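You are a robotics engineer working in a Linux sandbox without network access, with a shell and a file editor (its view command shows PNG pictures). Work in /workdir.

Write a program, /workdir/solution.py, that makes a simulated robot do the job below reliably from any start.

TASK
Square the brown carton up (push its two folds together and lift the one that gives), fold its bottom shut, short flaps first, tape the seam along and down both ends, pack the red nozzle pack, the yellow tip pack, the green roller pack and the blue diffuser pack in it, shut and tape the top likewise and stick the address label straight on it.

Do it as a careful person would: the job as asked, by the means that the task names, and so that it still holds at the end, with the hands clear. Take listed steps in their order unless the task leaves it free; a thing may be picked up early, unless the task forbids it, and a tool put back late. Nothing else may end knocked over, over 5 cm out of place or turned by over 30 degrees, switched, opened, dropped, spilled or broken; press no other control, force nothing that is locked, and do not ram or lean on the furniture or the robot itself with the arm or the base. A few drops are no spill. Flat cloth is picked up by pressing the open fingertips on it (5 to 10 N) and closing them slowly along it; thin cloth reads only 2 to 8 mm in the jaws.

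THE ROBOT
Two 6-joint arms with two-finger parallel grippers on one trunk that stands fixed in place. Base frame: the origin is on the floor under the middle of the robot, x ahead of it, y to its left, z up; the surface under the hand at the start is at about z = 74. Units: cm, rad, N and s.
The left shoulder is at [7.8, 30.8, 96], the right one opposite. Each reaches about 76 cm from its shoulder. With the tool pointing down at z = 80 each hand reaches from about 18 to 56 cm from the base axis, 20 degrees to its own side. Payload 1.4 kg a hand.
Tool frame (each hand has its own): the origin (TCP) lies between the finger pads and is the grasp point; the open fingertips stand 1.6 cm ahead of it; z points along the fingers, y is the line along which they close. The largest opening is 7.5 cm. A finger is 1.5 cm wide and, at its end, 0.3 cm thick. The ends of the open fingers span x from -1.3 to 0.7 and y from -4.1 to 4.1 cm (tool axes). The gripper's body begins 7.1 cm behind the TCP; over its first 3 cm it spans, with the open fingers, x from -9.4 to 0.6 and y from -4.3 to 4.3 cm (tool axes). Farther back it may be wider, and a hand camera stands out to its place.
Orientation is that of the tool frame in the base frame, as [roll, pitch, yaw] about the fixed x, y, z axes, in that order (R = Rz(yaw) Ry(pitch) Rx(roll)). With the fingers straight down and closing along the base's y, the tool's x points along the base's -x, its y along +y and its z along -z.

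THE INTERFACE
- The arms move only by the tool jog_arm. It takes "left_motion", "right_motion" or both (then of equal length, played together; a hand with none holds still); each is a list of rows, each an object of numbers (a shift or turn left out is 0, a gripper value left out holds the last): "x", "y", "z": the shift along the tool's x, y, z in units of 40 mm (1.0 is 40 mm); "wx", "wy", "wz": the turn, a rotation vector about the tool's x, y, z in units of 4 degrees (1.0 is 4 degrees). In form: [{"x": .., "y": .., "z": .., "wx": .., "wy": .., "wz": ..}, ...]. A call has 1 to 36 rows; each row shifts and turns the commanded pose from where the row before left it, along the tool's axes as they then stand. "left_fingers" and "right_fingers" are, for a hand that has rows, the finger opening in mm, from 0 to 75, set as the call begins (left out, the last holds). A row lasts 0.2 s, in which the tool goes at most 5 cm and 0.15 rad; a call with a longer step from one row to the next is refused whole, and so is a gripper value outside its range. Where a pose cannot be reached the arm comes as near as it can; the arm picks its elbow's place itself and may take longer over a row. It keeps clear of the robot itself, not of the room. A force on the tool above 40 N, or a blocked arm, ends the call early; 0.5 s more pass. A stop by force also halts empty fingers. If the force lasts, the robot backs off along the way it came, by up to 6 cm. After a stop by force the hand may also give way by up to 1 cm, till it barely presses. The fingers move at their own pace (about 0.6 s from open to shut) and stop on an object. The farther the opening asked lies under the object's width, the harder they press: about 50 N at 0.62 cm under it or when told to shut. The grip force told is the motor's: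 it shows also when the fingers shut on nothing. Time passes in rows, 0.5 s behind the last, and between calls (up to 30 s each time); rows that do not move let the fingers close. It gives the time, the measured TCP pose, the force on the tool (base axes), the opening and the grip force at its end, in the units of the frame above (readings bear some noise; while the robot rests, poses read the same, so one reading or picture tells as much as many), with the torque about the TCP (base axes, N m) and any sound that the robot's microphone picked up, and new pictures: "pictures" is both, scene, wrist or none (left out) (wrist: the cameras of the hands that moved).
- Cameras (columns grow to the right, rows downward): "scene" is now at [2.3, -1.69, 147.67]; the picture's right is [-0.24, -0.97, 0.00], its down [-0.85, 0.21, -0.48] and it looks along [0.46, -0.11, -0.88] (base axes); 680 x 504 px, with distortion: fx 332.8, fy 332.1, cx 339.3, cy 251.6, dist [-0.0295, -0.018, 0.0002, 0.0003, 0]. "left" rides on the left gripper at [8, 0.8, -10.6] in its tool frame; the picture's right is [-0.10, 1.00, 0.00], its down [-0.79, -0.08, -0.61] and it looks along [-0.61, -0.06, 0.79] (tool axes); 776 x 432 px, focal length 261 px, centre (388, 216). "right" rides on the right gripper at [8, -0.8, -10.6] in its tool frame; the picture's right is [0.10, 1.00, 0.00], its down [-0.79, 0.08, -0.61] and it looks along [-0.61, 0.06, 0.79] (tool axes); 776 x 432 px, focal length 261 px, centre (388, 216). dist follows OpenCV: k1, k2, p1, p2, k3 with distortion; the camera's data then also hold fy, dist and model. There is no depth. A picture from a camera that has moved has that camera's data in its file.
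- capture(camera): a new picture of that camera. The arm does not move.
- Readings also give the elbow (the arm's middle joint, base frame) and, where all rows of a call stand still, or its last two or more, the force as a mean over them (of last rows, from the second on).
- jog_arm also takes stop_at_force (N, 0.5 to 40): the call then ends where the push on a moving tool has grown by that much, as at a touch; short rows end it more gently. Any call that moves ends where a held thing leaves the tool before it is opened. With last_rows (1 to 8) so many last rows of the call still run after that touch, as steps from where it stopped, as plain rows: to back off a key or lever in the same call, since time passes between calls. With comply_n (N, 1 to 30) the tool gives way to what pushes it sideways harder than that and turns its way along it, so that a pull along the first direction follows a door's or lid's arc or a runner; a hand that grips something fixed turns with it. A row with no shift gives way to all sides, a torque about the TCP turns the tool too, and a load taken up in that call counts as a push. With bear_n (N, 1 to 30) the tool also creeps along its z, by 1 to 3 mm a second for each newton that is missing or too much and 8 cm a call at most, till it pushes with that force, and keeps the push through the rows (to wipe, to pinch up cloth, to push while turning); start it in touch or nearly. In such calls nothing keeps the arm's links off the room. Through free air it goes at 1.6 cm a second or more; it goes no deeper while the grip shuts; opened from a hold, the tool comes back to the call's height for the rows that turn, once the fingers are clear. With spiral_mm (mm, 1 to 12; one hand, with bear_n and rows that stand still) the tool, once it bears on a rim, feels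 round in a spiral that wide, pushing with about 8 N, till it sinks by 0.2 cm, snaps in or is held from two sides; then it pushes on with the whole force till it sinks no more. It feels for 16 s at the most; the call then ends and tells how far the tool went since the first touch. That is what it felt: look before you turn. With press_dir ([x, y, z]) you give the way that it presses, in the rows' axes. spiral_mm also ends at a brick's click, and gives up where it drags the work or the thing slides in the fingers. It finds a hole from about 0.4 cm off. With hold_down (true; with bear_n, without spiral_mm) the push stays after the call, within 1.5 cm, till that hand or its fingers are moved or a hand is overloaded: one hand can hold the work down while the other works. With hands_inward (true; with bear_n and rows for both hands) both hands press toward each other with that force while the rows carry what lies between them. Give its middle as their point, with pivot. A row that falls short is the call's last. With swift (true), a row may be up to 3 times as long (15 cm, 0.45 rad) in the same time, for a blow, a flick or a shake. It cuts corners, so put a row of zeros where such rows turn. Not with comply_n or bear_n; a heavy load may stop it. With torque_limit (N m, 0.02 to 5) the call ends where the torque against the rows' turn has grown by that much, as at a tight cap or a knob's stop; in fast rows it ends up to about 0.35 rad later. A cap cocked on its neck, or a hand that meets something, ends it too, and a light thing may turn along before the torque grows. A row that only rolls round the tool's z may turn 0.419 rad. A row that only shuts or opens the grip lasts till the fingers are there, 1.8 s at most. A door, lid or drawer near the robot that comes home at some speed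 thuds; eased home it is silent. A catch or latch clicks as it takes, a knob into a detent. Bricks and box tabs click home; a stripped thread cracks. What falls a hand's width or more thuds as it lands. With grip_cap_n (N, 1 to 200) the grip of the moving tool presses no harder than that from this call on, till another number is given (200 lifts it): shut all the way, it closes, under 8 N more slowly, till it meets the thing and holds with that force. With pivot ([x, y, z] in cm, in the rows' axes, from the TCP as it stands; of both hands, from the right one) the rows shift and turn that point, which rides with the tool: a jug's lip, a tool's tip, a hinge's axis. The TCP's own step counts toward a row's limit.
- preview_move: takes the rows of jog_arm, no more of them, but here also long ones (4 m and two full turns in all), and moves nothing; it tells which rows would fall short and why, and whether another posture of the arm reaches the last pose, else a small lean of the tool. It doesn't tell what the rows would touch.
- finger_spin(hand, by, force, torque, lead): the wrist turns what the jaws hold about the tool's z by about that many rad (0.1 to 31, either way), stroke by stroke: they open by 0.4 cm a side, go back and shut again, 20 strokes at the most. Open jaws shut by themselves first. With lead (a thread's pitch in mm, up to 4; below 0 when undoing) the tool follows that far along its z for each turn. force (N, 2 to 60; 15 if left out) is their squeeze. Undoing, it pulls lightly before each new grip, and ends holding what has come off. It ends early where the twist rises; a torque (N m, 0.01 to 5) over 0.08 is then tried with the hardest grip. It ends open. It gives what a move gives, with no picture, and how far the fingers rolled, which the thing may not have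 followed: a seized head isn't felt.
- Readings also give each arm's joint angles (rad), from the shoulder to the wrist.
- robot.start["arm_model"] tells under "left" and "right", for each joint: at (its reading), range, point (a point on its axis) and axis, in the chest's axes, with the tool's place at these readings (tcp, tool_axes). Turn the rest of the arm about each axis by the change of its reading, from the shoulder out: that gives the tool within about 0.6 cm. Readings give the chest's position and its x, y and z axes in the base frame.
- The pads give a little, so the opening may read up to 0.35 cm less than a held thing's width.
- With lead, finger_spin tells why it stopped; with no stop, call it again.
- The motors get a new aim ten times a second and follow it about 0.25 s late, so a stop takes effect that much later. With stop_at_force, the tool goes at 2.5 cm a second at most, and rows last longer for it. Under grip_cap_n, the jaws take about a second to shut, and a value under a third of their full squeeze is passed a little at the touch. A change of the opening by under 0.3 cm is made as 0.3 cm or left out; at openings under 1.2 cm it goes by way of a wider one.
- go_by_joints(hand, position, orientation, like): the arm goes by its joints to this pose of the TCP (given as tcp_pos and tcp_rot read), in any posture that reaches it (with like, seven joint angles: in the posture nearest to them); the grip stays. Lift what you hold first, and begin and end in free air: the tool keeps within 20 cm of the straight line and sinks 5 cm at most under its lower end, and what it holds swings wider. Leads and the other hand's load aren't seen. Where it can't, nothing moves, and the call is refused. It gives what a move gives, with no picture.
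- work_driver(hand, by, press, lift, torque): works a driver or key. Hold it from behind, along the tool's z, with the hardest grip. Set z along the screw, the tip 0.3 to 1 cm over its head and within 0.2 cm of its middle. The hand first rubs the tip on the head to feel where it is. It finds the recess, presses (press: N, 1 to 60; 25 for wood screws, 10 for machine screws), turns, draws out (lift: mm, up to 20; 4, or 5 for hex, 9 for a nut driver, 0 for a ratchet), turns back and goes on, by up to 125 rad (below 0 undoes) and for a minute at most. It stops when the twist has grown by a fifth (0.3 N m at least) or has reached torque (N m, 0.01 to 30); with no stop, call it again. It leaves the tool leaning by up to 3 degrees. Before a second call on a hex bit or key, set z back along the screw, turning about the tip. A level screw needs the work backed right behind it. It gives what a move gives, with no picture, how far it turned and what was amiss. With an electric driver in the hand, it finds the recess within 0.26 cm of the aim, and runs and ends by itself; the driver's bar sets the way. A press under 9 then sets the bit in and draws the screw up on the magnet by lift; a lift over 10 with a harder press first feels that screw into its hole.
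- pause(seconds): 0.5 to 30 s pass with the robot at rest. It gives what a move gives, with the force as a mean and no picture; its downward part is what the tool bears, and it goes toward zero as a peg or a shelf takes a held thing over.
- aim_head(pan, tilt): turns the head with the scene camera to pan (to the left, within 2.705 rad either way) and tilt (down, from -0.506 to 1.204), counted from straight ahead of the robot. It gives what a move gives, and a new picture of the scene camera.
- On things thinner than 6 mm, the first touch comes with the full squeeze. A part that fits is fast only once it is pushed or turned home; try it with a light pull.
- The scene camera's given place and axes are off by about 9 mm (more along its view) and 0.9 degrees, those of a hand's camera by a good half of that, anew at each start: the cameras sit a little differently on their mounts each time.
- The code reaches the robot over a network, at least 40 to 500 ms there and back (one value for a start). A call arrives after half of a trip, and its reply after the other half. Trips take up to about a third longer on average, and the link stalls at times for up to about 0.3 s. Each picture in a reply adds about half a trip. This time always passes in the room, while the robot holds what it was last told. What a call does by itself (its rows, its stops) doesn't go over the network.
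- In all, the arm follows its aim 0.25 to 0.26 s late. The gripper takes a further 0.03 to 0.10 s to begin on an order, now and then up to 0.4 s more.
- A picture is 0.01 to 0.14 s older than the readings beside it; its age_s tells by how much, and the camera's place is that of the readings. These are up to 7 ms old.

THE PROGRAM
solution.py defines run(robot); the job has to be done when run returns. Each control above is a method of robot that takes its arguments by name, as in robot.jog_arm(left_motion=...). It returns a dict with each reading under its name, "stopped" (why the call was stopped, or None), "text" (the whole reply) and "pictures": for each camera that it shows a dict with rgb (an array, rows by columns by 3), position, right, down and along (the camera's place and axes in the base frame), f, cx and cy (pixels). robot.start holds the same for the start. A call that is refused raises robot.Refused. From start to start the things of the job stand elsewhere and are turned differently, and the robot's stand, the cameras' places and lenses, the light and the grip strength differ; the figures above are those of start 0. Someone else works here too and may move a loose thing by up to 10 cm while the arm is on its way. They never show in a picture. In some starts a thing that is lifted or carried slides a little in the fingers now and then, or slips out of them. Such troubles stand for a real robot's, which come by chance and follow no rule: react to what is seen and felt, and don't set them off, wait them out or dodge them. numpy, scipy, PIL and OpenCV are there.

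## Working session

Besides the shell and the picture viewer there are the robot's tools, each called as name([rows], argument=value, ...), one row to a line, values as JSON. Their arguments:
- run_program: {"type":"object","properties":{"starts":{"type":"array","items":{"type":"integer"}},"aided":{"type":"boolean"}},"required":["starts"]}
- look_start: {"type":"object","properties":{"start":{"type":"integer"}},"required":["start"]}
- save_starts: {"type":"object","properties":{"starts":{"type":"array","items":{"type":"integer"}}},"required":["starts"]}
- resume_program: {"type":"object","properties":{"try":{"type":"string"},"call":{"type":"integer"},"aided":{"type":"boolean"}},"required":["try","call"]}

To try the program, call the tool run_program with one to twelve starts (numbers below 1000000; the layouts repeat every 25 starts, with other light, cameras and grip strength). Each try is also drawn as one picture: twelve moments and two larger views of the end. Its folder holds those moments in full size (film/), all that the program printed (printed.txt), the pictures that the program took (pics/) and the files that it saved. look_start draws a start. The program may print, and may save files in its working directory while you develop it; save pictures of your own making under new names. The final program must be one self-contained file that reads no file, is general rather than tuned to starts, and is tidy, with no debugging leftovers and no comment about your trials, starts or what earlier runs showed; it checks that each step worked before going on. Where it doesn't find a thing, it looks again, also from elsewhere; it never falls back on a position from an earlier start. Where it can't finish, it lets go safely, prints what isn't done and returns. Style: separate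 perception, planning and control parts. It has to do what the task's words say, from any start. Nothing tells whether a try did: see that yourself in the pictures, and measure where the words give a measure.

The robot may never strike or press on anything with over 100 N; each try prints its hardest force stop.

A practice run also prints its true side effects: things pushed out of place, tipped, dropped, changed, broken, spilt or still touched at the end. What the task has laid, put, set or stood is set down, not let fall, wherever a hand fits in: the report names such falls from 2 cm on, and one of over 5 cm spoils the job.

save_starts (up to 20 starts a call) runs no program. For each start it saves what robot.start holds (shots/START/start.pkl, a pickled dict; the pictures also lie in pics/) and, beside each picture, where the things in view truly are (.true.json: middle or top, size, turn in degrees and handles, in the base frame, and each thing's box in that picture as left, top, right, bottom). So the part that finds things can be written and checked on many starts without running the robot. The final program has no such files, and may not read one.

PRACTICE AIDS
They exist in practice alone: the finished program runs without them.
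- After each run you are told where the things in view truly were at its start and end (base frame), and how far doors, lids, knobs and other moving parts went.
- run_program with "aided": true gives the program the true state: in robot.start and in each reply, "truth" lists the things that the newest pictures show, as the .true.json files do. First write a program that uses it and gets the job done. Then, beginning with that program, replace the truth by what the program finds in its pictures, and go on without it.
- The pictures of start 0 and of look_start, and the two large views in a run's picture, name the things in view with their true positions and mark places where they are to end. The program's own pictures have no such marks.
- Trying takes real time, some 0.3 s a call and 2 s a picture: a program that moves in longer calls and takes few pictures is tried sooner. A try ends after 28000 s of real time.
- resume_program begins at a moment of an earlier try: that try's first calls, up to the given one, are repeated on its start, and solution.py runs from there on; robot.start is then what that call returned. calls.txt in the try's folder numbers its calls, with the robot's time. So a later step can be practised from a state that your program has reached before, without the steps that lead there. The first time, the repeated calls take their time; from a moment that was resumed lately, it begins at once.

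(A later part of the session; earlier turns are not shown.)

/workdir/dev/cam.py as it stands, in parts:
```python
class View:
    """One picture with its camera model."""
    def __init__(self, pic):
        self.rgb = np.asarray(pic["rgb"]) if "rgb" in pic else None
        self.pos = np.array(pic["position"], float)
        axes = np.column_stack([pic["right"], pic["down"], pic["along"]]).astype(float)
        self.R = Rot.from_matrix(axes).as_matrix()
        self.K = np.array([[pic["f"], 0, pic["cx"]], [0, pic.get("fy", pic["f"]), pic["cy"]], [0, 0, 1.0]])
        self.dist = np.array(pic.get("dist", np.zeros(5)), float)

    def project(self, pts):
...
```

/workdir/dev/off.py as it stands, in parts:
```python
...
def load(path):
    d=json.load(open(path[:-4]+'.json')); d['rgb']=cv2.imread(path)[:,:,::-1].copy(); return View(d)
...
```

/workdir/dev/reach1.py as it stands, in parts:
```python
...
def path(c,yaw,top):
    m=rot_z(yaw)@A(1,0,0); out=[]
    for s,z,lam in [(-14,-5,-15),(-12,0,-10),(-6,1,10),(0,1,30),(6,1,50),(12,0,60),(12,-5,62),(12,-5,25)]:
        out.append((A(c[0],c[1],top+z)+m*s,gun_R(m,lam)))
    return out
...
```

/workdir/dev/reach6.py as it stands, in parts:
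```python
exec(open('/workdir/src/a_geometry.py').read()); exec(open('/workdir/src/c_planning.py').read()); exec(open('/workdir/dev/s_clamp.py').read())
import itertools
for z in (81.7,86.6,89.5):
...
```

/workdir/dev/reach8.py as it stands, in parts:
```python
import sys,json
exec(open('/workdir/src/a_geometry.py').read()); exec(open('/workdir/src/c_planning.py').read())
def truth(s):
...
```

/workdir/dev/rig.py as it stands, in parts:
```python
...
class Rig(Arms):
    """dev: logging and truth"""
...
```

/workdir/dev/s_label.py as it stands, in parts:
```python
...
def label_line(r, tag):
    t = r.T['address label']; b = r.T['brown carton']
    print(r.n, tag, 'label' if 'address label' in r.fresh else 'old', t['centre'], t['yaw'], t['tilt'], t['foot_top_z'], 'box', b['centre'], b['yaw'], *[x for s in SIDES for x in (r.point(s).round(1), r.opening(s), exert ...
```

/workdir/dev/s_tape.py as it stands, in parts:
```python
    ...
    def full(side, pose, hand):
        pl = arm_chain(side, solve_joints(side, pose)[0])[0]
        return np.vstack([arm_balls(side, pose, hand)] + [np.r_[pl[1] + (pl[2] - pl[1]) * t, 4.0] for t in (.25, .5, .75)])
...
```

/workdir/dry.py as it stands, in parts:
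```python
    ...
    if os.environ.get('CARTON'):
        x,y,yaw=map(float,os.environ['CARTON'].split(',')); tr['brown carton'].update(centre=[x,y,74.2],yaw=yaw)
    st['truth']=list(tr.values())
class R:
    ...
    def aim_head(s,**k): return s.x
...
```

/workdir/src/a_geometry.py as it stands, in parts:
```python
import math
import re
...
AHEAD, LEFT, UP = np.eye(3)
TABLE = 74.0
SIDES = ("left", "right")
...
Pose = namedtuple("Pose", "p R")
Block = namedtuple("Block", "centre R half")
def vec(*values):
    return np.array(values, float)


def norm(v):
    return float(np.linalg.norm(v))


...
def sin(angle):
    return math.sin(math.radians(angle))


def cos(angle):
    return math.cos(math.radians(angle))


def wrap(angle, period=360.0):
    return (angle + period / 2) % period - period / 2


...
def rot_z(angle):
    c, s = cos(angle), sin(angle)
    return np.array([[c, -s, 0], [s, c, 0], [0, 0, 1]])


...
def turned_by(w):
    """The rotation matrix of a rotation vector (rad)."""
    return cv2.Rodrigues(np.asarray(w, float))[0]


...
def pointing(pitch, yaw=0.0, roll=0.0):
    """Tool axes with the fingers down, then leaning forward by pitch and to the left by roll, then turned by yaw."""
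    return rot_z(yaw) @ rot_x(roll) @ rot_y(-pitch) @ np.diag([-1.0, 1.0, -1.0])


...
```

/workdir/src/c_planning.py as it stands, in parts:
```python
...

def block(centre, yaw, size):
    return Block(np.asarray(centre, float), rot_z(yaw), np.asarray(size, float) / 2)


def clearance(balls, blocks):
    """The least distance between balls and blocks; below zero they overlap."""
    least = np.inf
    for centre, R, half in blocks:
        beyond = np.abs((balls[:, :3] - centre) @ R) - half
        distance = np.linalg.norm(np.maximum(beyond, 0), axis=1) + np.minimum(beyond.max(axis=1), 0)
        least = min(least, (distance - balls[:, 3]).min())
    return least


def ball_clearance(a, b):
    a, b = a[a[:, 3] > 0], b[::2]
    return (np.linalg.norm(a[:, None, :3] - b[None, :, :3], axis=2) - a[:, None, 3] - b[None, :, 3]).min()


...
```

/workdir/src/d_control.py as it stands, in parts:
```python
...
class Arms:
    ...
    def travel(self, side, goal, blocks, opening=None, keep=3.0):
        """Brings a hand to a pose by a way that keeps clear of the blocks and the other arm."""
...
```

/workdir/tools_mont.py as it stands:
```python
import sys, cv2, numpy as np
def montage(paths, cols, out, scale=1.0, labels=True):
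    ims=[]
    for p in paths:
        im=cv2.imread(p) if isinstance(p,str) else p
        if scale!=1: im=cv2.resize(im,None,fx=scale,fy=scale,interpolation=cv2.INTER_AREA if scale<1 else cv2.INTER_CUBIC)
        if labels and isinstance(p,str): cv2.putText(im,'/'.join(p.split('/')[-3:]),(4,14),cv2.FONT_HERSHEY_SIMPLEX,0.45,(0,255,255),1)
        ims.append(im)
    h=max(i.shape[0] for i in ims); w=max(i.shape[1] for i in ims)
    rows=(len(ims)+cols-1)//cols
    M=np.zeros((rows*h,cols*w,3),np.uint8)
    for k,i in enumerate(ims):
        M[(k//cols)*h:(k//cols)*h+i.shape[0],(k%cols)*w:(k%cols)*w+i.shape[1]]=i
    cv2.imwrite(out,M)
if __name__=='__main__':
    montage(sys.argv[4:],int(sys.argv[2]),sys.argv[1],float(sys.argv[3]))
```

View /workdir/v/m.png

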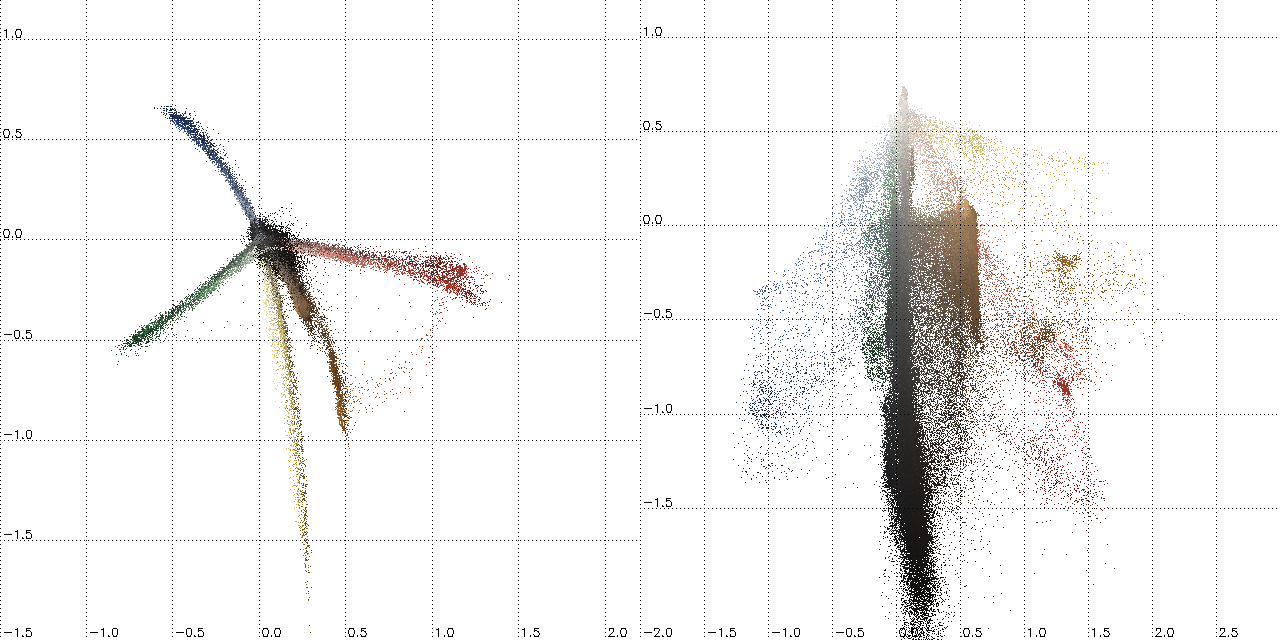

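```bash
cd /workdir && python3 - <<'E'
import pickle,glob
seen={}
for f in glob.glob('runs/073_*/cal.pkl'):
    for tag,x,r in pickle.load(open(f,'rb')):
        for t in x.get('truth') or []:
            if 'leaflet' in t['name'] or 'gun' in t['name']: seen[(f.split('/')[1],t['name'])]=(t['centre'],t['size'],t['yaw'],t['tilt'],t['foot_top_z'])
for k in sorted(seen): print(k,seen[k])
E
cat > dev/e32.py <<'E'
def run(robot):
    r = Rig(robot); low = [block((70, 0, 78), 0, (100, 200, 12))]
    park = {'left': Pose(vec(20, 50, 98), pointing(10, 55)), 'right': Pose(vec(20, -50, 98), pointing(10, -55))}
    for s in SIDES: r.travel(s, park[s], low, 0.0)
    out = []
    for pan, tilt in ((0.75, 1.1), (-0.75, 1.1), (0, 0.65), (0, 1.2), (0, 1.0)):
        out.append(('head', robot.aim_head(pan=pan, tilt=tilt), None))
    pickle.dump(out, open('cal.pkl', 'wb'))
E
python3 - <<'E'
import sys; sys.path.insert(0,'/workdir/dev')
from off import *
D=pickle.load(open('/workdir/runs/073_start12/cal.pkl','rb')); x=D[4][1]; v=View(x['pictures']['scene'])
g=[t for t in x['truth'] if 'gun' in t['name']]; print(g)
ims=[]
for s,c in ((12,4),(9,1),(0,1)):
    D=pickle.load(open(f'/workdir/runs/073_start{s}/cal.pkl','rb')); x=D[c][1]; v=View(x['pictures']['scene'])
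    g=[t for d in D for t in d[1].get('truth') or [] if 'gun' in t['name']][0]
    p=v.project(np.array(g['centre'])).astype(int); ims.append(cv2.resize(v.rgb[p[1]-55:p[1]+65,p[0]-55:p[0]+55,::-1],None,fx=4,fy=4,interpolation=cv2.INTER_CUBIC))
montage(ims,3,'/workdir/v/m.png')
E
```

```text
('073_start16', 'carton leaflet') ([86.7, -21.4, 87.3], [42.0, 19.3, 26.5], -94.0, 0, [74.0, 100.5])
('073_start16', 'red tape gun') ([56.7, -55.7, 76.9], [30.7, 12.5, 5.8], 6.0, 0, [74.0, 79.8])
('073_start21', 'red tape gun') ([48.9, -63.6, 76.9], [30.7, 12.5, 5.8], 10.0, 0, [74.0, 79.8])
[]Traceback (most recent call last):
  File "<stdin>", line 8, in <module>
IndexError: list index out of range
```

View /workdir/v/m.png

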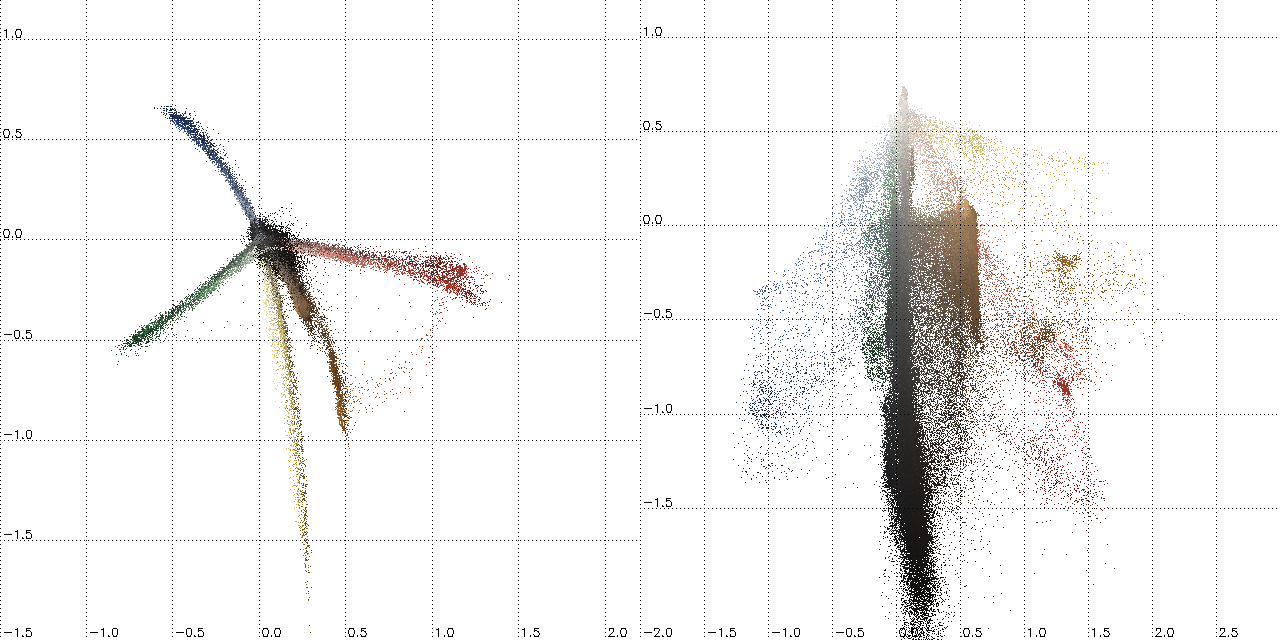

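```bash
cd /workdir && cat >> src/a_geometry.py <<'E'


def yaw_of(R):
    return math.degrees(math.atan2(R[1, 0], R[0, 0]))


def on_table(x, y, yaw):
    """A frame that lies on the table."""
    return Pose(vec(x, y, TABLE), rot_z(yaw))


def spot(frame, x, y, z):
    """A point given in a frame."""
    return frame.p + frame.R @ vec(x, y, z)


def block(centre, yaw, size):
    return Block(np.asarray(centre, float), rot_z(yaw), np.asarray(size, float) / 2)


def block_on(frame, size, x=0.0, y=0.0):
    """A block that stands on a frame's plane."""
    return Block(spot(frame, x, y, size[2] / 2), frame.R, np.asarray(size, float) / 2)


def corners(solid):
    return solid.centre + np.array(list(itertools.product((-1, 1), repeat=3))) * solid.half @ solid.R.T


# The carton: its frame lies under its middle, with y along the seam. While it is flat, the frame lies under the middle
# of the lower long wall, with the bottom flaps towards -x and the fold that gives on the -y side.
HALF_WIDTH, HALF_LENGTH, FLAP = 7.85, 11.35, 7.5
HALF_TUBE = 12.55
FLAT_SIZE, FLAT_MIDDLE = (2 * HALF_TUBE, 37.0, 1.0), -7.5
BOTTOM_UP, UPRIGHT = 17.85, 10.45

PACKS = {"red": (8.0, 5.4, 3.0), "yellow": (6.2, 4.2, 2.8), "green": (4.6, 4.6, 3.2), "blue": (7.2, 3.6, 3.0)}

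# The label's frame lies under its middle, with x towards the back of the feeder.
LABEL_LENGTH, LABEL_WIDTH, FEEDER_HEIGHT = 11.4, 7.6, 7.5

# The tape gun: x runs from the handle to the roller, z along the roll's axis; lying, its middle is at GUN_HEIGHT.
GUN_HEIGHT, TAPE_WIDTH = 2.9, 4.8
GUN_ROLL, ROLL_RADIUS = vec(3.75, 0.85, 0.0), 5.4
GUN_ROLLER, ROLLER_RADIUS = vec(14.15, -5.05, 0.0), 1.2
GUN_HANDLE = Block(vec(-9.0, -1.75, 0.0), np.eye(3), vec(6.35, 1.4, 1.2))
E
sed -i 's/^import math$/import itertools\nimport math/' src/a_geometry.py
cat > src/b_perception.py <<'E'


# =====================================================================================================================
# Perception: colours as compared with the bare table, and known shapes fitted to their outlines.
# =====================================================================================================================

Fit = namedtuple("Fit", "values misfit seen")

# For each colour: the range of its hue and the strength from which a pixel counts as of that colour.
COLOURS = {"card": (-76, -36, 0.21), "red": (-30, 15, 0.4), "yellow": (-100, -71, 0.35), "green": (-170, -120, 0.3),
           "blue": (100, 155, 0.28), "gun": (-72, 15, 0.36), "tape": (-72, -40, 0.6)}
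TOP_VIEW = np.stack(np.meshgrid(np.arange(15.0, 100.0, 0.2), np.arange(-90.0, 70.0, 0.2), indexing="ij"), axis=-1)


class View:
    """A picture with the camera that took it. Balls that cover the robot mark where things may be hidden."""

    def __init__(self, picture, mount=np.zeros(6), hiding=()):
        axes = Rotation.from_matrix(np.column_stack([picture["right"], picture["down"], picture["along"]])).as_matrix()
        self.rgb = np.asarray(picture["rgb"])
        self.position = np.array(picture["position"], float) + axes @ mount[:3]
        self.R = axes @ turned_by(mount[3:])
        self.K = np.array([[picture["f"], 0, picture["cx"]], [0, picture.get("fy", picture["f"]), picture["cy"]], [0, 0, 1.0]])
        self.distortion = np.array(picture.get("dist", np.zeros(5)), float)
        self.hidden = np.zeros(self.rgb.shape[:2], np.uint8)
        for ball in hiding:
            depth = (ball[:3] - self.position) @ self.R[:, 2]
            if depth > 3.0:
                radius = self.K[0, 0] * (ball[3] + 1.5) * norm(ball[:3] - self.position) / depth ** 2
                cv2.circle(self.hidden, tuple(np.clip(self.project(ball[:3]), -9999, 9999).astype(int).tolist()), int(radius), 1, -1)

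    def project(self, points):
        local = (np.asarray(points, float) - self.position) @ self.R
        x, y = (local[..., k] / np.maximum(local[..., 2], 0.1) for k in (0, 1))
        k1, k2, p1, p2, k3 = self.distortion
        r2 = np.minimum(x * x + y * y, 2.5)
        gain = 1 + r2 * (k1 + r2 * (k2 + r2 * k3))
        bent = np.stack([x * gain + 2 * p1 * x * y + p2 * (r2 + 2 * x * x), y * gain + 2 * p2 * x * y + p1 * (r2 + 2 * y * y)], -1)
        return bent * np.diag(self.K)[:2] + self.K[:2, 2]

    def rays(self, pixels):
        pixels = np.asarray(pixels, float)
        flat = cv2.undistortPoints(pixels.reshape(-1, 1, 2), self.K, self.distortion).reshape(-1, 2)
        return (np.column_stack([flat, np.ones(len(flat))]) @ self.R.T).reshape(pixels.shape[:-1] + (3,))

    def at_height(self, pixels, z):
        rays = self.rays(pixels)
        return self.position + rays * ((z - self.position[2]) / np.minimum(rays[..., 2], -1e-3))[..., None]

    def sample(self, image, points):
        """An image's values where these points are seen; zero outside the picture."""
        pixels = self.project(points).astype(np.float32).reshape(-1, points.shape[-2], 2)
        values = cv2.remap(image.astype(np.float32), pixels[..., 0], pixels[..., 1], cv2.INTER_LINEAR)
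        return values.reshape(points.shape[:-1] + image.shape[2:])

    def from_above(self, image, z):
        return self.sample(image, np.dstack([TOP_VIEW, np.full(TOP_VIEW.shape[:2], z)]))

    @functools.cached_property
    def tones(self):
        """Hue, strength of colour and lightness of every pixel, as compared with the bare table."""
        logs = np.log(cv2.GaussianBlur(self.rgb.astype(np.float32), (0, 0), 0.6) + 4.0)
        rows, columns = np.mgrid[0:logs.shape[0]:6, 0:logs.shape[1]:6]
        x, y, _ = self.at_height(np.dstack([columns, rows]), TABLE).transpose(2, 0, 1)
        near = logs[rows, columns]
        grey = np.ptp(near, axis=2) < 0.3
        table = near[grey & (x > 35) & (x < 78) & (y > -55) & (y < 45)]
        table = table if len(table) > 100 else near[grey]
        table = table[table[:, 1] > np.percentile(table[:, 1], 75) - 0.45]
        red, green, blue = (logs - np.median(table, axis=0)).transpose(2, 0, 1)
        return np.degrees(np.arctan2(blue - green, red - green)), np.hypot(blue - green, red - green), green

    def coloured(self, colour):
        """How surely (0 to 1) each pixel is of a colour."""
        hue, strength, light = self.tones
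        if colour == "white":
            return np.clip((light - 0.1) / 0.2, 0, 1) * (strength < 0.35)
        low, high, least = COLOURS[colour]
        return np.clip((strength / least - 0.6) / 0.8, 0, 1) * ((hue > low) & (hue < high) & (light > -1.8))

    def evidence(self, *colours):
        """For each pixel: up to 1 where it has one of the colours, down to -1 where it shows something else."""
        evidence = 2 * np.max([self.coloured(colour) for colour in colours], axis=0) - 1
        return np.where(self.hidden, np.maximum(evidence, 0), evidence).astype(np.float32)

    def patches(self, mask, z, least, most):
        """Middles of the patches of a mask that cover between least and most square cm at a height, largest first."""
        count, names, stats, middles = cv2.connectedComponentsWithStats(mask.astype(np.uint8))
        found = []
        for k in range(1, count):
            p, right, below = self.at_height(middles[k] + vec(0, 0, 1, 0, 0, 1).reshape(3, 2), z)
            area = stats[k, cv2.CC_STAT_AREA] * norm(np.cross(right - p, below - p))
            if least < area < most:
                found.append((area, p))
        return [p for _, p in sorted(found, key=lambda patch: -patch[0])]


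def fit_outline(view, evidence, shape, guesses, steps, margin=4.0):
    """Fits the values of a shape (values -> convex sets of points) so that its outline holds most of the evidence."""
    steps = np.asarray(steps, float)
    points = np.vstack([part for guess in guesses for part in shape(guess)])
    pixels = view.project(points)
    border = margin * view.K[0, 0] / norm(points.mean(axis=0) - view.position)
    low = np.maximum(pixels.min(axis=0) - border, 0).astype(int)
    high = np.minimum(pixels.max(axis=0) + border, evidence.shape[::-1]).astype(int)
    if (high - low).min() < 8:
        return Fit(np.array(guesses[0], float), 1.0, 0.0)
    zoom = 360.0 / (high - low).max()
    field = cv2.resize(evidence[low[1]:high[1], low[0]:high[0]], None, fx=zoom, fy=zoom, interpolation=cv2.INTER_LINEAR)

    def outline(values):
        mask = np.zeros(field.shape, np.uint8)
        for part in shape(values):
            hull = cv2.convexHull(((view.project(part) - low + 0.5) * zoom - 0.5).astype(np.float32))
            cv2.fillConvexPoly(mask, np.round(np.clip(hull, -9999, 9999) * 16).astype(np.int32), 1, cv2.LINE_8, 4)
        return mask

    def held(values):
        return cv2.sumElems(cv2.copyTo(field, outline(values)))[0]

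    first = np.array(max(guesses, key=held), float)
    size = max(outline(first).sum(), 1)
    best = np.zeros(len(steps))
    for reach in (1.0, -0.5, 0.25):
        simplex = best + np.vstack([0 * best, reach * np.eye(len(steps))])
        best = optimize.minimize(lambda u: 2e-4 * u @ u - held(first + u * steps) / size, best, method="Nelder-Mead",
                                 options={"initial_simplex": simplex, "xatol": 0.03, "fatol": 1e-3, "maxfev": 70 * len(steps)}).x
    mask = outline(first + best * steps)
    inside, around = field[mask > 0], field[(cv2.distanceTransform(1 - mask, cv2.DIST_L2, 3) < 0.5 * zoom * border) & (mask == 0)]
    size = max(len(inside), 1)
    return Fit(first + best * steps, ((inside < -0.5).sum() + (around > 0.5).sum()) / size, (inside > 0.5).sum() / size)


def calibrate_head(pictures):
    """The scene camera's offset on its mount, from corners on the table that it sees at several poses of the head."""
    level = TABLE + 1.5
    views = [View(picture) for picture in pictures]
    tops = [view.from_above(cv2.cvtColor(view.rgb, cv2.COLOR_RGB2GRAY), level).astype(np.uint8) for view in views]
    region = (TOP_VIEW[..., 0] > 22) & (TOP_VIEW[..., 0] < 72) & (TOP_VIEW[..., 1] > -55) & (TOP_VIEW[..., 1] < 40)
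    marks = cv2.goodFeaturesToTrack(tops[0], 120, 0.01, 8, mask=region.astype(np.uint8), blockSize=5)
    pixels, known = [], []
    for view, top in zip(views, tops):
        top = np.clip(top * (np.median(tops[0][region & (top > 0)]) / np.median(top[region & (top > 0)])), 0, 255).astype(np.uint8)
        there, _, _ = cv2.calcOpticalFlowPyrLK(tops[0], top, marks, None, winSize=(17, 17), maxLevel=2)
        back, _, _ = cv2.calcOpticalFlowPyrLK(top, tops[0], there, None, winSize=(17, 17), maxLevel=2)
        pixels.append(view.project(np.column_stack([TOP_VIEW[0, 0] + 0.2 * there[:, 0, ::-1], np.full(len(marks), level)])))
        within = ((pixels[-1] > 12) & (pixels[-1] < vec(*view.rgb.shape[1::-1]) - 12)).all(axis=1)
        known.append(within & (np.linalg.norm(back - marks, axis=2)[:, 0] < 0.4))
    known = np.array(known, float)[..., None]

    def spread(values):
        return (values - (values * known).sum(axis=0) / np.maximum(known.sum(axis=0), 1)) * known / 0.06

    def misses(mount):
        mounted = [View(picture, mount) for picture in pictures]
        place, above = (np.array([view.at_height(seen, z)[:, :2] for view, seen in zip(mounted, pixels)]) for z in (level, level + 1))
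        apart, slope = spread(place), spread(above - place)
        height = -(apart * slope).sum(axis=(0, 2)) / ((slope ** 2).sum(axis=(0, 2)) + 0.25)
        return np.r_[(apart + slope * height[:, None]).ravel(), height / 2.0, mount[:3] / 1.0, mount[3:] / 0.02]

    return optimize.least_squares(misses, np.zeros(6), loss="cauchy", x_scale=[1, 1, 1, 0.01, 0.01, 0.01]).x


def find_table(view):
    """The table's top as a block, as far as it matters."""
    _, strength, light = view.tones
    bare = view.from_above((strength < 0.13) & (np.abs(light + 0.05) < 0.27), TABLE) > 0.5
    bare = cv2.morphologyEx((bare & (TOP_VIEW[..., 0] > 18.5) & (TOP_VIEW[..., 0] < 72)).astype(np.uint8), cv2.MORPH_OPEN, np.ones((7, 7)))
    count, names = cv2.connectedComponents(bare)
    middle = np.bincount(names[(TOP_VIEW[..., 0] > 40) & (np.abs(TOP_VIEW[..., 1] + 15) < 35)], minlength=count)
    (x, y), (depth, length), yaw = cv2.minAreaRect(TOP_VIEW[names == 1 + middle[1:].argmax()].astype(np.float32))
    depth, length = (depth, length) if abs(wrap(yaw, 180)) < 45 else (length, depth)
    return block_on(on_table(x, y, wrap(yaw, 90)), (depth + 20.0, length, 0.0), x=10.0)


def within(table, points, margin=0.0):
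    """Whether points lie over the table, that far from its edges."""
    return bool((np.abs((np.atleast_2d(points) - table.centre) @ table.R)[:, :2] < table.half[:2] - margin).all())


def find_leaflet(view, table):
    """A block over the leaflet that stands at the back of the table, or None."""
    _, strength, light = view.tones
    paper = view.from_above((strength > 0.07) & (strength < 0.25) & (light > 0.05), TABLE) > 0.5
    local = np.abs((TOP_VIEW - table.centre[:2]) @ table.R[:2, :2])
    paper &= (local[..., 1] < table.half[1]) & (TOP_VIEW[..., 0] > 55) & (TOP_VIEW[..., 0] < 90)
    paper = cv2.morphologyEx(cv2.morphologyEx(paper.astype(np.uint8), cv2.MORPH_CLOSE, np.ones((5, 5))), cv2.MORPH_OPEN, np.ones((7, 7)))
    count, names, stats, _ = cv2.connectedComponentsWithStats(paper)
    wide = [k for k in range(1, count) if stats[k, cv2.CC_STAT_WIDTH] > 100]
    if not wide:
        return None
    points = TOP_VIEW[names == max(wide, key=lambda k: stats[k, cv2.CC_STAT_AREA])]
    yaw = max(range(-45, 46, 2), key=lambda a: np.sum(points @ rot_z(a)[:2, 0] < np.min(points @ rot_z(a)[:2, 0]) + 1.0))
    local = points @ rot_z(yaw)[:2, :2]
    foot = local[local[:, 0] < local[:, 0].min() + 3.0]
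    x, y, _ = rot_z(yaw) @ vec(foot[:, 0].min(), (foot[:, 1].min() + foot[:, 1].max()) / 2, 0)
    return block_on(on_table(x, y, yaw), (20.0, max(np.ptp(foot[:, 1]), 42.0), 27.0), x=10.0)


def cylinder(middle, radius, half):
    return np.array([middle + vec(radius * cos(a), radius * sin(a), z) for a in range(0, 360, 20) for z in (-half, half)])


def flat_shape(values):
    return [corners(block_on(on_table(*values), FLAT_SIZE, y=FLAT_MIDDLE))]


def tube_shape(values):
    """The carton lying as a tube; the fourth value is the angle at which its short walls stand."""
    frame, lean = on_table(*values[:3]), values[3]
    section = [(y + up * 15.0 * cos(180 - lean), up * (0.7 + 15.0 * sin(lean))) for y in (-HALF_LENGTH, HALF_LENGTH) for up in (0, 1)]
    return [np.array([spot(frame, x, y, z) for x in (-HALF_TUBE, HALF_TUBE) for y, z in section])]


def lying_shape(values):
    return [corners(block_on(on_table(*values), (BOTTOM_UP, 2 * HALF_LENGTH, 2 * HALF_WIDTH)))]


def standing_shape(top):
    """The carton with its upper flaps shutting at top; after its place come the left, right, near and far flaps' angles."""
    def shape(values):
        frame = on_table(*values[:3])
        parts = [corners(block_on(frame, (2 * HALF_WIDTH, 2 * HALF_LENGTH, top - 0.3)))]
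        for angle, out, along, half, hinge in zip(values[3:], (LEFT, -LEFT, -AHEAD, AHEAD), (AHEAD, AHEAD, LEFT, LEFT),
                                                  (7.4, 7.4, 11.0, 11.0), (top - 0.6, top - 0.6, top - 0.25, top - 0.25)):
            root = out * (vec(HALF_WIDTH, HALF_LENGTH, 0) - 0.1) + UP * hinge
            edge = root + FLAP * (UP * cos(min(angle, 90)) - out * sin(min(angle, 90)))
            parts.append(np.array([spot(frame, *(point + along * end)) for point in (root, edge) for end in (-half, half)]))
        return parts
    return shape


def pack_shape(name):
    return lambda values: [corners(block_on(on_table(*values), PACKS[name]))]


def label_shape(values):
    frame = on_table(*values)
    return [np.array([spot(frame, x * LABEL_LENGTH / 2, y * LABEL_WIDTH / 2, FEEDER_HEIGHT) for x in (-1, 1) for y in (-1, 1)])]


def gun_parts():
    half = TAPE_WIDTH / 2
    strip = np.vstack([cylinder(GUN_ROLLER + vec(-0.3, -0.6, 0), 0.6, half), cylinder(GUN_ROLL + vec(1.5, -4.9, 0), 0.3, half)])
    return [cylinder(GUN_ROLL, ROLL_RADIUS, half), strip, corners(GUN_HANDLE)]


def gun_shape(values, parts=gun_parts()):
    frame = on_table(*values)
    return [spot(frame, 0, 0, GUN_HEIGHT) + part @ frame.R.T for part in parts]


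def search(view, evidence, shape, middles, yaws, more=(), more_steps=()):
    """The best fit of a shape that is seen at one of the middles, in any of the yaws."""
    fits = []
    for middle in middles:
        guesses = []
        for yaw in yaws:
            points = np.vstack(shape((0.0, 0.0, yaw, *more)))
            centre = points.mean(axis=0)
            guesses.append((*(view.at_height(view.project(middle), centre[2]) - centre)[:2], yaw, *more))
        fits.append(fit_outline(view, evidence, shape, guesses, (1.0, 1.0, 5.0, *more_steps)))
    return min(fits, key=lambda fit: fit.misfit, default=Fit(None, 1.0, 0.0))


def card_middles(view, table):
    card = cv2.morphologyEx((view.coloured("card") > 0.5).astype(np.uint8), cv2.MORPH_CLOSE, np.ones((5, 5)))
    return [p for p in view.patches(card, TABLE + 5.0, 250, 2500) if within(table, p, -5.0)][:2]


def find_flat_carton(view, table):
    """The flat carton; the slots between its flaps tell its two ends apart."""
    fit = search(view, view.evidence("card"), flat_shape, card_middles(view, table), range(0, 180, 10))
    if fit.values is None:
        return fit
    frame = on_table(*fit.values)

    def slot(y):
        lines = np.array([[spot(frame, x * end, y + d, 1.0) for x in np.arange(6.0, 12.0, 0.5) for end in (-1, 1)] for d in np.arange(-1, 1.1, 0.2)])
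        return view.sample(view.tones[2], lines).mean(axis=1).min()

    if slot(FLAT_MIDDLE - 3.5) < slot(FLAT_MIDDLE + 3.5):
        return fit._replace(values=vec(*spot(frame, 0, 2 * FLAT_MIDDLE, 0)[:2], wrap(fit.values[2] + 180)))
    return fit._replace(values=vec(*fit.values[:2], wrap(fit.values[2])))


def pack_evidence(view, name):
    """A pack's colour, and the white of its print as far as that colour is around it."""
    colour = view.coloured(name)
    filled = np.zeros(colour.shape, np.uint8)
    for contour in cv2.findContours((colour > 0.5).astype(np.uint8), cv2.RETR_EXTERNAL, cv2.CHAIN_APPROX_SIMPLE)[0]:
        cv2.fillConvexPoly(filled, cv2.convexHull(contour), 1)
    return np.maximum(view.evidence(name), 2.0 * cv2.erode(filled, np.ones((3, 3))) - 1).astype(np.float32), filled


def find_pack(view, name, table, taken=()):
    """A pack that lies on the table, outside the blocks that other things take."""
    evidence, filled = pack_evidence(view, name)
    middles = [p for p in view.patches(filled, TABLE + 2.0, 8, 140) if within(table, p) and clearance(np.r_[p, 0][None], taken) > 0]
    return search(view, evidence, pack_shape(name), middles[:3], range(0, 180, 12))


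def find_gun(view, table):
    gun = cv2.morphologyEx((view.coloured("gun") * (view.tones[1] > 0.6) > 0.5).astype(np.uint8), cv2.MORPH_CLOSE, np.ones((7, 7)))
    middles = [p for p in view.patches(gun, TABLE + GUN_HEIGHT, 90, 400) if within(table, p)]
    return search(view, view.evidence("gun"), gun_shape, middles[:3], range(-180, 180, 10))


def label_evidence(view):
    bright = cv2.morphologyEx(np.clip((view.tones[2] + 0.4) / 0.6, 0, 1), cv2.MORPH_CLOSE, np.ones((5, 5)))
    return 2 * bright.astype(np.float32) - 1


def find_label(view, table):
    """The label: a white patch with the dark feeder around it."""
    white = cv2.morphologyEx((view.coloured("white") > 0.5).astype(np.uint8), cv2.MORPH_CLOSE, np.ones((5, 5)))
    middles = [p for p in view.patches(white, TABLE + FEEDER_HEIGHT, 50, 130) if within(table, p)]
    return search(view, label_evidence(view), label_shape, middles[:4], range(-80, 81, 10))
E
python3 - <<'E'
s=open('/workdir/src/c_planning.py').read()
a=s.index('def block(centre'); b=s.index('def ball_clearance')
part=s[a:b]; s=s[:a]+s[b:]
open('/workdir/src/c_planning.py','w').write(s)
g=open('/workdir/src/a_geometry.py').read()
cl=part[part.index('def clearance'):]
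g=g.replace('# The carton: its frame',cl+'# The carton: its frame').replace('import itertools','import functools\nimport itertools')
open('/workdir/src/a_geometry.py','w').write(g)
E
cat > dev/lib.py <<'E'
import sys,json,pickle,glob,os,time
sys.path.insert(0,'/workdir')
from tools_mont import montage
for f in ('a_geometry','b_perception','c_planning'): exec(open(f'/workdir/src/{f}.py').read())
np.set_printoptions(precision=2,suppress=True,linewidth=170)
def pic(path):
    d=json.load(open(path[:-4]+'.json')); d['rgb']=cv2.imread(path)[:,:,::-1].copy(); return d
def truth(s):
    d={}
    for c in ['scene','right','left']:
        for t in json.load(open(f'/workdir/shots/{s}/pics/000_{c}.true.json'))['things']: d[t['name']]=t
    return d
def overlay(v,parts,k=3,pad=25,im=None):
    im=cv2.resize(v.rgb[:,:,::-1].copy(),None,fx=k,fy=k,interpolation=cv2.INTER_CUBIC)
    for p in parts:
        h=cv2.convexHull(((v.project(p)+.5)*k-.5).astype(np.float32)); cv2.polylines(im,[np.round(h*8).astype(np.int32)],True,(255,255,0),1,cv2.LINE_AA,3)
    P=v.project(np.vstack(parts)); a=np.maximum(P.min(0)-pad,0).astype(int)*k; b=(P.max(0)+pad).astype(int)*k
    return im[a[1]:b[1],a[0]:b[0]]
E
cat > dev/t2.py <<'E'
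from lib import *
ims=[]
for f in sorted(glob.glob('/workdir/runs/073_*/cal.pkl')):
    D=pickle.load(open(f,'rb')); s=int(f.split('start')[1].split('/')[0]); T=truth(s)
    for d in D:
        for t in d[1].get('truth') or []: T.setdefault(t['name'],t)
    P=[d[1]['pictures']['scene'] for d in D if d[0]=='head']; P=P[::-1]
    t0=time.time(); m=calibrate_head(P); t1=time.time()
    print(s,'mount',m[:3],np.degrees(m[3:]),'%.1fs'%(t1-t0))
    for mm in (m,):
        v=View(P[0],mm); tb=find_table(v); print('  table',spot(Pose(tb.centre,tb.R),-tb.half[0],tb.half[1],0)[:2],spot(Pose(tb.centre,tb.R),-tb.half[0],-tb.half[1],0)[:2],round(yaw_of(tb.R),1),end=' ')
        lf=find_leaflet(v,tb); print('leaflet',lf and (lf.centre,round(yaw_of(lf.R)),lf.half[1]))
        def rep(n,fit,t,dy,per,off=0):
            if fit.values is None: print('  ',n,None); return
            e=fit.values[:2]-t['centre'][:2] if t else fit.values[:2]
            print('  %s'%n,e,'%.1f'%wrap(fit.values[2]-(t['yaw']+dy if t else 0),per),'(%.2f %.2f)'%(fit.misfit,fit.seen),end='')
        c=find_flat_carton(v,tb); rep('flat',c,T['brown carton'],90,360)
        g=find_gun(v,tb); rep('gun',g,T.get('red tape gun'),0,360)
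        l=find_label(v,tb); rep('label',l,T['address label'],90,360); print()
        parts=flat_shape(c.values)+gun_shape(g.values)+label_shape(l.values)
        for n in PACKS:
            p=find_pack(v,n,tb,[block_on(on_table(*g.values),(31,13,6))]); rep(n,p,[t for k,t in T.items() if k.startswith(n) and 'pack' in k][0],0,90 if n=='green' else 180); parts+=pack_shape(n)(p.values)
        print(' %.1fs'%(time.time()-t1))
        ims.append(overlay(v,parts,3))
cv2.imwrite('/workdir/v/m.png',ims[2])
E
cd dev && python3 t2.py
```

```text
0 mount [-0.27  1.13 -0.23] [ 0.17 -0.02 -0.57] 0.1s
  table [32.8 34.8] [ 32.8 -90. ] 0.0 leaflet None
  flat [-0.3  -0.05] 1.1 (0.01 0.98)  gun [ 65.62 -57.9 ] -88.6 (0.34 0.67)  label [-0.13  0.07] 0.5 (0.04 0.98)
  red [-0.06  0.13] 0.3 (0.01 0.92)  yellow [-0.04  0.09] -1.1 (0.01 0.95)  green [-0.14  0.04] 2.5 (0.26 0.64)  blue [-0.11  0.19] 0.2 (0.28 0.62) 0.2s
12 mount [ 0.69 -0.19 -0.22] [ 0.86 -0.56 -0.19] 0.1s
  table [33.  39.8] [ 33. -90.] 0.0 leaflet (array([ 93.69, -28.67,  87.5 ]), 3, np.float64(21.0))
  flat [ 0.03 -0.02] 0.3 (0.01 0.97)  gun [ 71.29 -54.6 ] -139.7 (0.36 0.69)  label [-0.03  0.08] 0.5 (0.01 0.99)
  red [0.09 0.16] 0.5 (0.00 0.93)  yellow [0.1  0.05] -0.8 (0.29 0.64)  green [-0.02  0.19] 2.3 (0.07 0.82)  blue [-0.15  0.1 ] 0.6 (0.24 0.66) 0.2s
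16 mount [ 0.   -0.32 -0.97] [-0.57  0.37 -0.21] 0.1s
  table [37.6 44.8] [ 37.6 -84.4] 0.0 leaflet (array([ 87.76, -14.52,  87.5 ]), -5, np.float64(21.0))
  flat [-0.31 -0.11] 0.6 (0.01 0.97)  gun [3.22 5.55] -112.5 (0.32 0.62)  label [-0.18  0.01] 0.7 (0.01 0.99)
  red [-0.17  0.07] -0.6 (0.00 0.92)  yellow [-0.08  0.1 ] 0.9 (0.01 0.92)  green [-0.21  0.05] -0.3 (0.02 0.89)  blue [-0.24 -0.12] 0.9 (0.08 0.82) 0.2s
21 mount [-0.13  0.42 -1.53] [-0.62  0.44  0.31] 0.1s
  table [28.2 34.6] [ 28.2 -90. ] 0.0 leaflet (array([ 90.86, -27.56,  87.5 ]), 1, np.float64(21.0))
  flat [ 0.14 -0.1 ] 0.7 (0.02 0.97)  gun [3.84 5.48] -118.0 (0.28 0.65)  label [ 0.09 -0.05] 0.4 (0.01 0.99)
  red [ 0.22 -0.06] -0.4 (0.01 0.89)  yellow [ 0.21 -0.11] -0.7 (0.04 0.86)  green [ 0.2  -0.11] -0.3 (0.07 0.84)  blue [ 0.03 -0.08] 1.0 (0.30 0.59) 0.2s
3 mount [-0.   -0.23  0.37] [ 0.37 -0.84  0.24] 0.1s
  table [28.  34.8] [ 28. -90.] 0.0 leaflet (array([ 90.72, -27.57,  87.5 ]), -3, np.float64(21.0))
  flat [-0.32  0.11] 1.2 (0.01 0.98)  gun [ 61.08 -57.91] -96.5 (0.34 0.66)  label [-0.11  0.11] -0.7 (0.01 0.99)
  red [-0.1   0.08] -0.5 (0.03 0.85)  yellow [0.06 0.04] -0.5 (0.01 0.90)  green [-0.01  0.2 ] -1.2 (0.29 0.59)  blue [-0.16  0.11] -2.9 (0.22 0.68) 0.2s
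9 mount [-0.03 -0.21  0.9 ] [-0.07 -0.2   0.04] 0.1s
  table [33.  34.8] [ 33. -90.] 0.0 leaflet (array([ 92.18, -24.25,  87.5 ]), -1, np.float64(21.0))
  flat [0.08 0.2 ] 0.6 (0.01 0.97)  gun [ 61.69 -55.97] -83.8 (0.22 0.66)  label [0.09 0.16] 0.5 (0.02 1.00)
  red [0.12 0.22] -0.4 (0.01 0.91)  yellow [0.21 0.25] -1.7 (0.07 0.87)  green [0.07 0.15] -0.1 (0.28 0.61)  blue [0.03 0.22] -2.3 (0.25 0.67) 0.2s
```

```bash
cd /workdir/dev && cat > t3.py <<'E'
from lib import *
D=pickle.load(open('/workdir/runs/073_start21/cal.pkl','rb')); P=[d[1]['pictures']['scene'] for d in D if d[0]=='head'][::-1]
m=calibrate_head(P); v=View(P[0],m)
parts=gun_shape((48.9,-63.6,10)); a=overlay(v,parts,5,12)
v2=View(P[0],m); v2.rgb=np.dstack([v.coloured('gun'),v.coloured('tape'),v.coloured('red')]).__mul__(255).astype(np.uint8); b=overlay(v2,parts,5,12)
parts=pack_shape('blue')((52.8,14.6,102))+pack_shape('green')((42.2,18.9,-144)); c=overlay(v,parts,7,6)
v2.rgb=np.dstack([v.coloured('white'),v.coloured('green'),v.coloured('blue')]).__mul__(255).astype(np.uint8); d=overlay(v2,parts,7,6)
h=max(x.shape[0] for x in (a,b,c,d)); cv2.imwrite('/workdir/v/m.png',cv2.resize(np.hstack([np.pad(x,((0,h-x.shape[0]),(0,0),(0,0))) for x in (a,b,c,d)]),None,fx=.7,fy=.7))
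E
python3 t3.py
```

```text
(no output)
```

View /workdir/v/m.png

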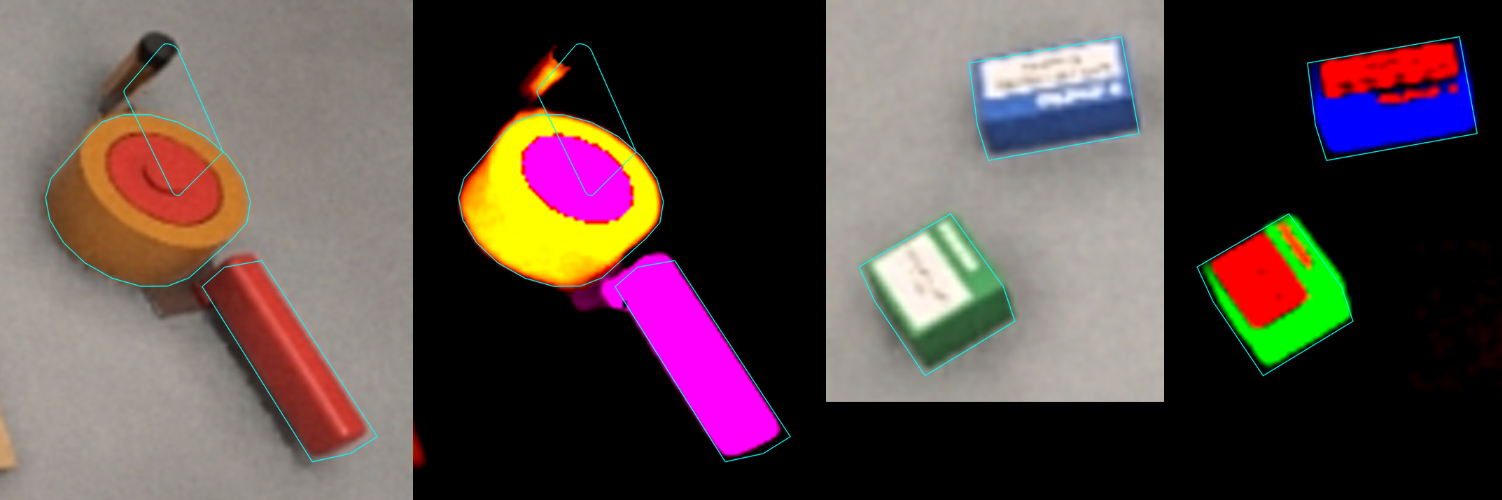

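```bash
cd /workdir && python3 - <<'E'
s=open('src/b_perception.py').read()
a=s.index('def gun_parts'); b=s.index('def search')
s=s[:a]+'''def gun_shape(values):
    frame = on_table(*values)
    parts = cylinder(GUN_ROLL, ROLL_RADIUS, TAPE_WIDTH / 2), corners(GUN_HANDLE)
    return [spot(frame, 0, 0, GUN_HEIGHT) + part @ frame.R.T for part in parts]


'''+s[b:]
s=s.replace('''            points = np.vstack(shape((0.0, 0.0, yaw, *more)))
            centre = points.mean(axis=0)
''','''            centre = shape((0.0, 0.0, yaw, *more))[0].mean(axis=0)
''').replace("The best fit of a shape that is seen at one of the middles","The best fit of a shape whose first part is seen at one of the middles")
s=s.replace('''    return np.array([middle + vec(radius * cos(a), radius * sin(a), z) for a in range(0, 360, 20) for z in (-half, half)])''',
'''    around = np.radians(np.arange(0, 360, 20))
    return middle + np.vstack([np.column_stack([radius * np.cos(around), radius * np.sin(around), 0 * around + z]) for z in (-half, half)])''')
a=s.index('def pack_evidence'); b=s.index('def find_pack')
s=s[:a]+'''def filled_in(mask):
    """A mask with each of its patches made convex."""
    filled = np.zeros(mask.shape, np.uint8)
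    for contour in cv2.findContours(mask.astype(np.uint8), cv2.RETR_EXTERNAL, cv2.CHAIN_APPROX_SIMPLE)[0]:
        cv2.fillConvexPoly(filled, cv2.convexHull(contour), 1)
    return filled


def pack_evidence(view, name):
    """A pack's colour and the white print that borders on it, as evidence and as a mask."""
    colour, white = view.coloured(name) > 0.5, view.coloured("white") > 0.5
    _, prints, stats, _ = cv2.connectedComponentsWithStats(white.astype(np.uint8))
    beside = np.unique(prints[white & (cv2.dilate(colour.astype(np.uint8), np.ones((5, 5))) > 0)])
    white = np.isin(prints, beside[stats[beside, cv2.CC_STAT_AREA] < 2 * colour.sum()])
    filled = filled_in(cv2.morphologyEx((colour | white).astype(np.uint8), cv2.MORPH_CLOSE, np.ones((3, 3))))
    return np.maximum(view.evidence(name), 2.0 * (white | cv2.erode(filled, np.ones((3, 3)))) - 1).astype(np.float32), filled


'''+s[b:]
a=s.index('def find_gun'); b=s.index('def label_evidence')
s=s[:a]+'''def find_gun(view, table):
    middles = [p for p in view.patches(filled_in(view.coloured("tape") > 0.5), TABLE + GUN_HEIGHT, 60, 250) if within(table, p)]
    return search(view, view.evidence("gun"), gun_shape, middles[:3], range(-180, 180, 8))


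'''+s[b:]
open('src/b_perception.py','w').write(s)
g=open('src/a_geometry.py').read()
g=g.replace('Block(vec(-9.0, -1.75, 0.0), np.eye(3), vec(6.35, 1.4, 1.2))','Block(vec(-8.7, -1.75, 0.0), np.eye(3), vec(6.3, 1.3, 1.1))')
open('src/a_geometry.py','w').write(g)
E
cd dev; python3 t2.py | grep -v -E 'mount|table'; python3 - <<'E'
from lib import *
ims=[]
for s in (0,9,16):
    D=pickle.load(open(f'/workdir/runs/073_start{s}/cal.pkl','rb')); P=[d[1]['pictures']['scene'] for d in D if d[0]=='head'][::-1]
    v=View(P[0],calibrate_head(P)); tb=find_table(v); lf=find_leaflet(v,tb)
    ims.append(overlay(v,[corners(tb)]+([corners(lf)] if lf else []),1,600)[:400]); 
    _,st,li=v.tones; print(s,[(st[y,x].round(2),li[y,x].round(2)) for x,y in v.project(np.array([[88,-20,74],[86,-30,74],[92,-25,74]])).astype(int)])
montage(ims,2,'/workdir/v/m.png')
E
```

```text
  flat [-0.3  -0.05] 1.1 (0.01 0.98)  gun [ 64.04 -64.4 ] 34.5 (0.04 0.96)  label [-0.13  0.07] 0.5 (0.04 0.98)
  red [-0.06  0.13] 0.6 (0.01 0.93)  yellow [-0.04  0.09] -1.1 (0.01 0.95)  green [-0.24  0.08] 0.6 (0.06 0.83)  blue [-0.11  0.17] -0.9 (0.06 0.83) 0.2s
  flat [ 0.03 -0.02] 0.3 (0.01 0.97)  gun [ 65.09 -57.79] -9.2 (0.06 0.95)  label [-0.03  0.08] 0.5 (0.01 0.99)
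  red [0.09 0.16] 0.5 (0.00 0.93)  yellow [0.13 0.05] -0.8 (0.04 0.88)  green [0.01 0.2 ] 2.3 (0.04 0.85)  blue [-0.09  0.1 ] -0.6 (0.05 0.84) 0.2s
  flat [-0.31 -0.11] 0.6 (0.01 0.97)  gun [-0.23  0.15] 0.1 (0.02 0.96)  label [-0.18  0.01] 0.7 (0.01 0.99)
  red [-0.17  0.07] -0.6 (0.00 0.92)  yellow [-0.08  0.1 ] 0.9 (0.01 0.92)  green [-0.21  0.05] -0.3 (0.02 0.89)  blue [-0.19 -0.11] 0.3 (0.04 0.86) 0.2s
  flat [ 0.14 -0.1 ] 0.7 (0.02 0.97)  gun [0.04 0.08] -0.2 (0.03 0.96)  label [ 0.09 -0.05] 0.4 (0.01 0.99)
  red [ 0.22 -0.06] -0.4 (0.01 0.89)  yellow [ 0.21 -0.11] -0.7 (0.03 0.87)  green [ 0.2  -0.11] 0.4 (0.04 0.87)  blue [ 0.07 -0.1 ] -0.1 (0.06 0.84) 0.2s
  flat [-0.32  0.11] 1.2 (0.01 0.98)  gun [ 58.63 -64.3 ] 30.7 (0.04 0.96)  label [-0.11  0.11] -0.7 (0.01 0.99)
  red [-0.09  0.08] -0.5 (0.01 0.90)  yellow [0.09 0.03] -0.4 (0.01 0.91)  green [-0.02  0.19] -2.0 (0.05 0.84)  blue [-0.12  0.11] -1.5 (0.06 0.83) 0.2s
  flat [0.08 0.2 ] 0.6 (0.01 0.97)  gun [ 60.3  -62.35] 30.4 (0.04 0.96)  label [0.09 0.16] 0.5 (0.02 1.00)
  red [0.12 0.22] -0.4 (0.01 0.91)  yellow [0.22 0.25] -1.5 (0.03 0.93)  green [0.11 0.16] -0.4 (0.07 0.81)  blue [0.05 0.16] -2.1 (0.06 0.85) 0.2s
0 [(np.float32(0.09), np.float32(0.23)), (np.float32(0.02), np.float32(-0.17)), (np.float32(0.09), np.float32(0.33))]
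9 [(np.float32(0.36), np.float32(-0.65)), (np.float32(0.09), np.float32(0.29)), (np.float32(0.53), np.float32(-0.52))]
16 [(np.float32(0.09), np.float32(0.3)), (np.float32(0.46), np.float32(-0.37)), (np.float32(0.09), np.float32(0.25))]
```

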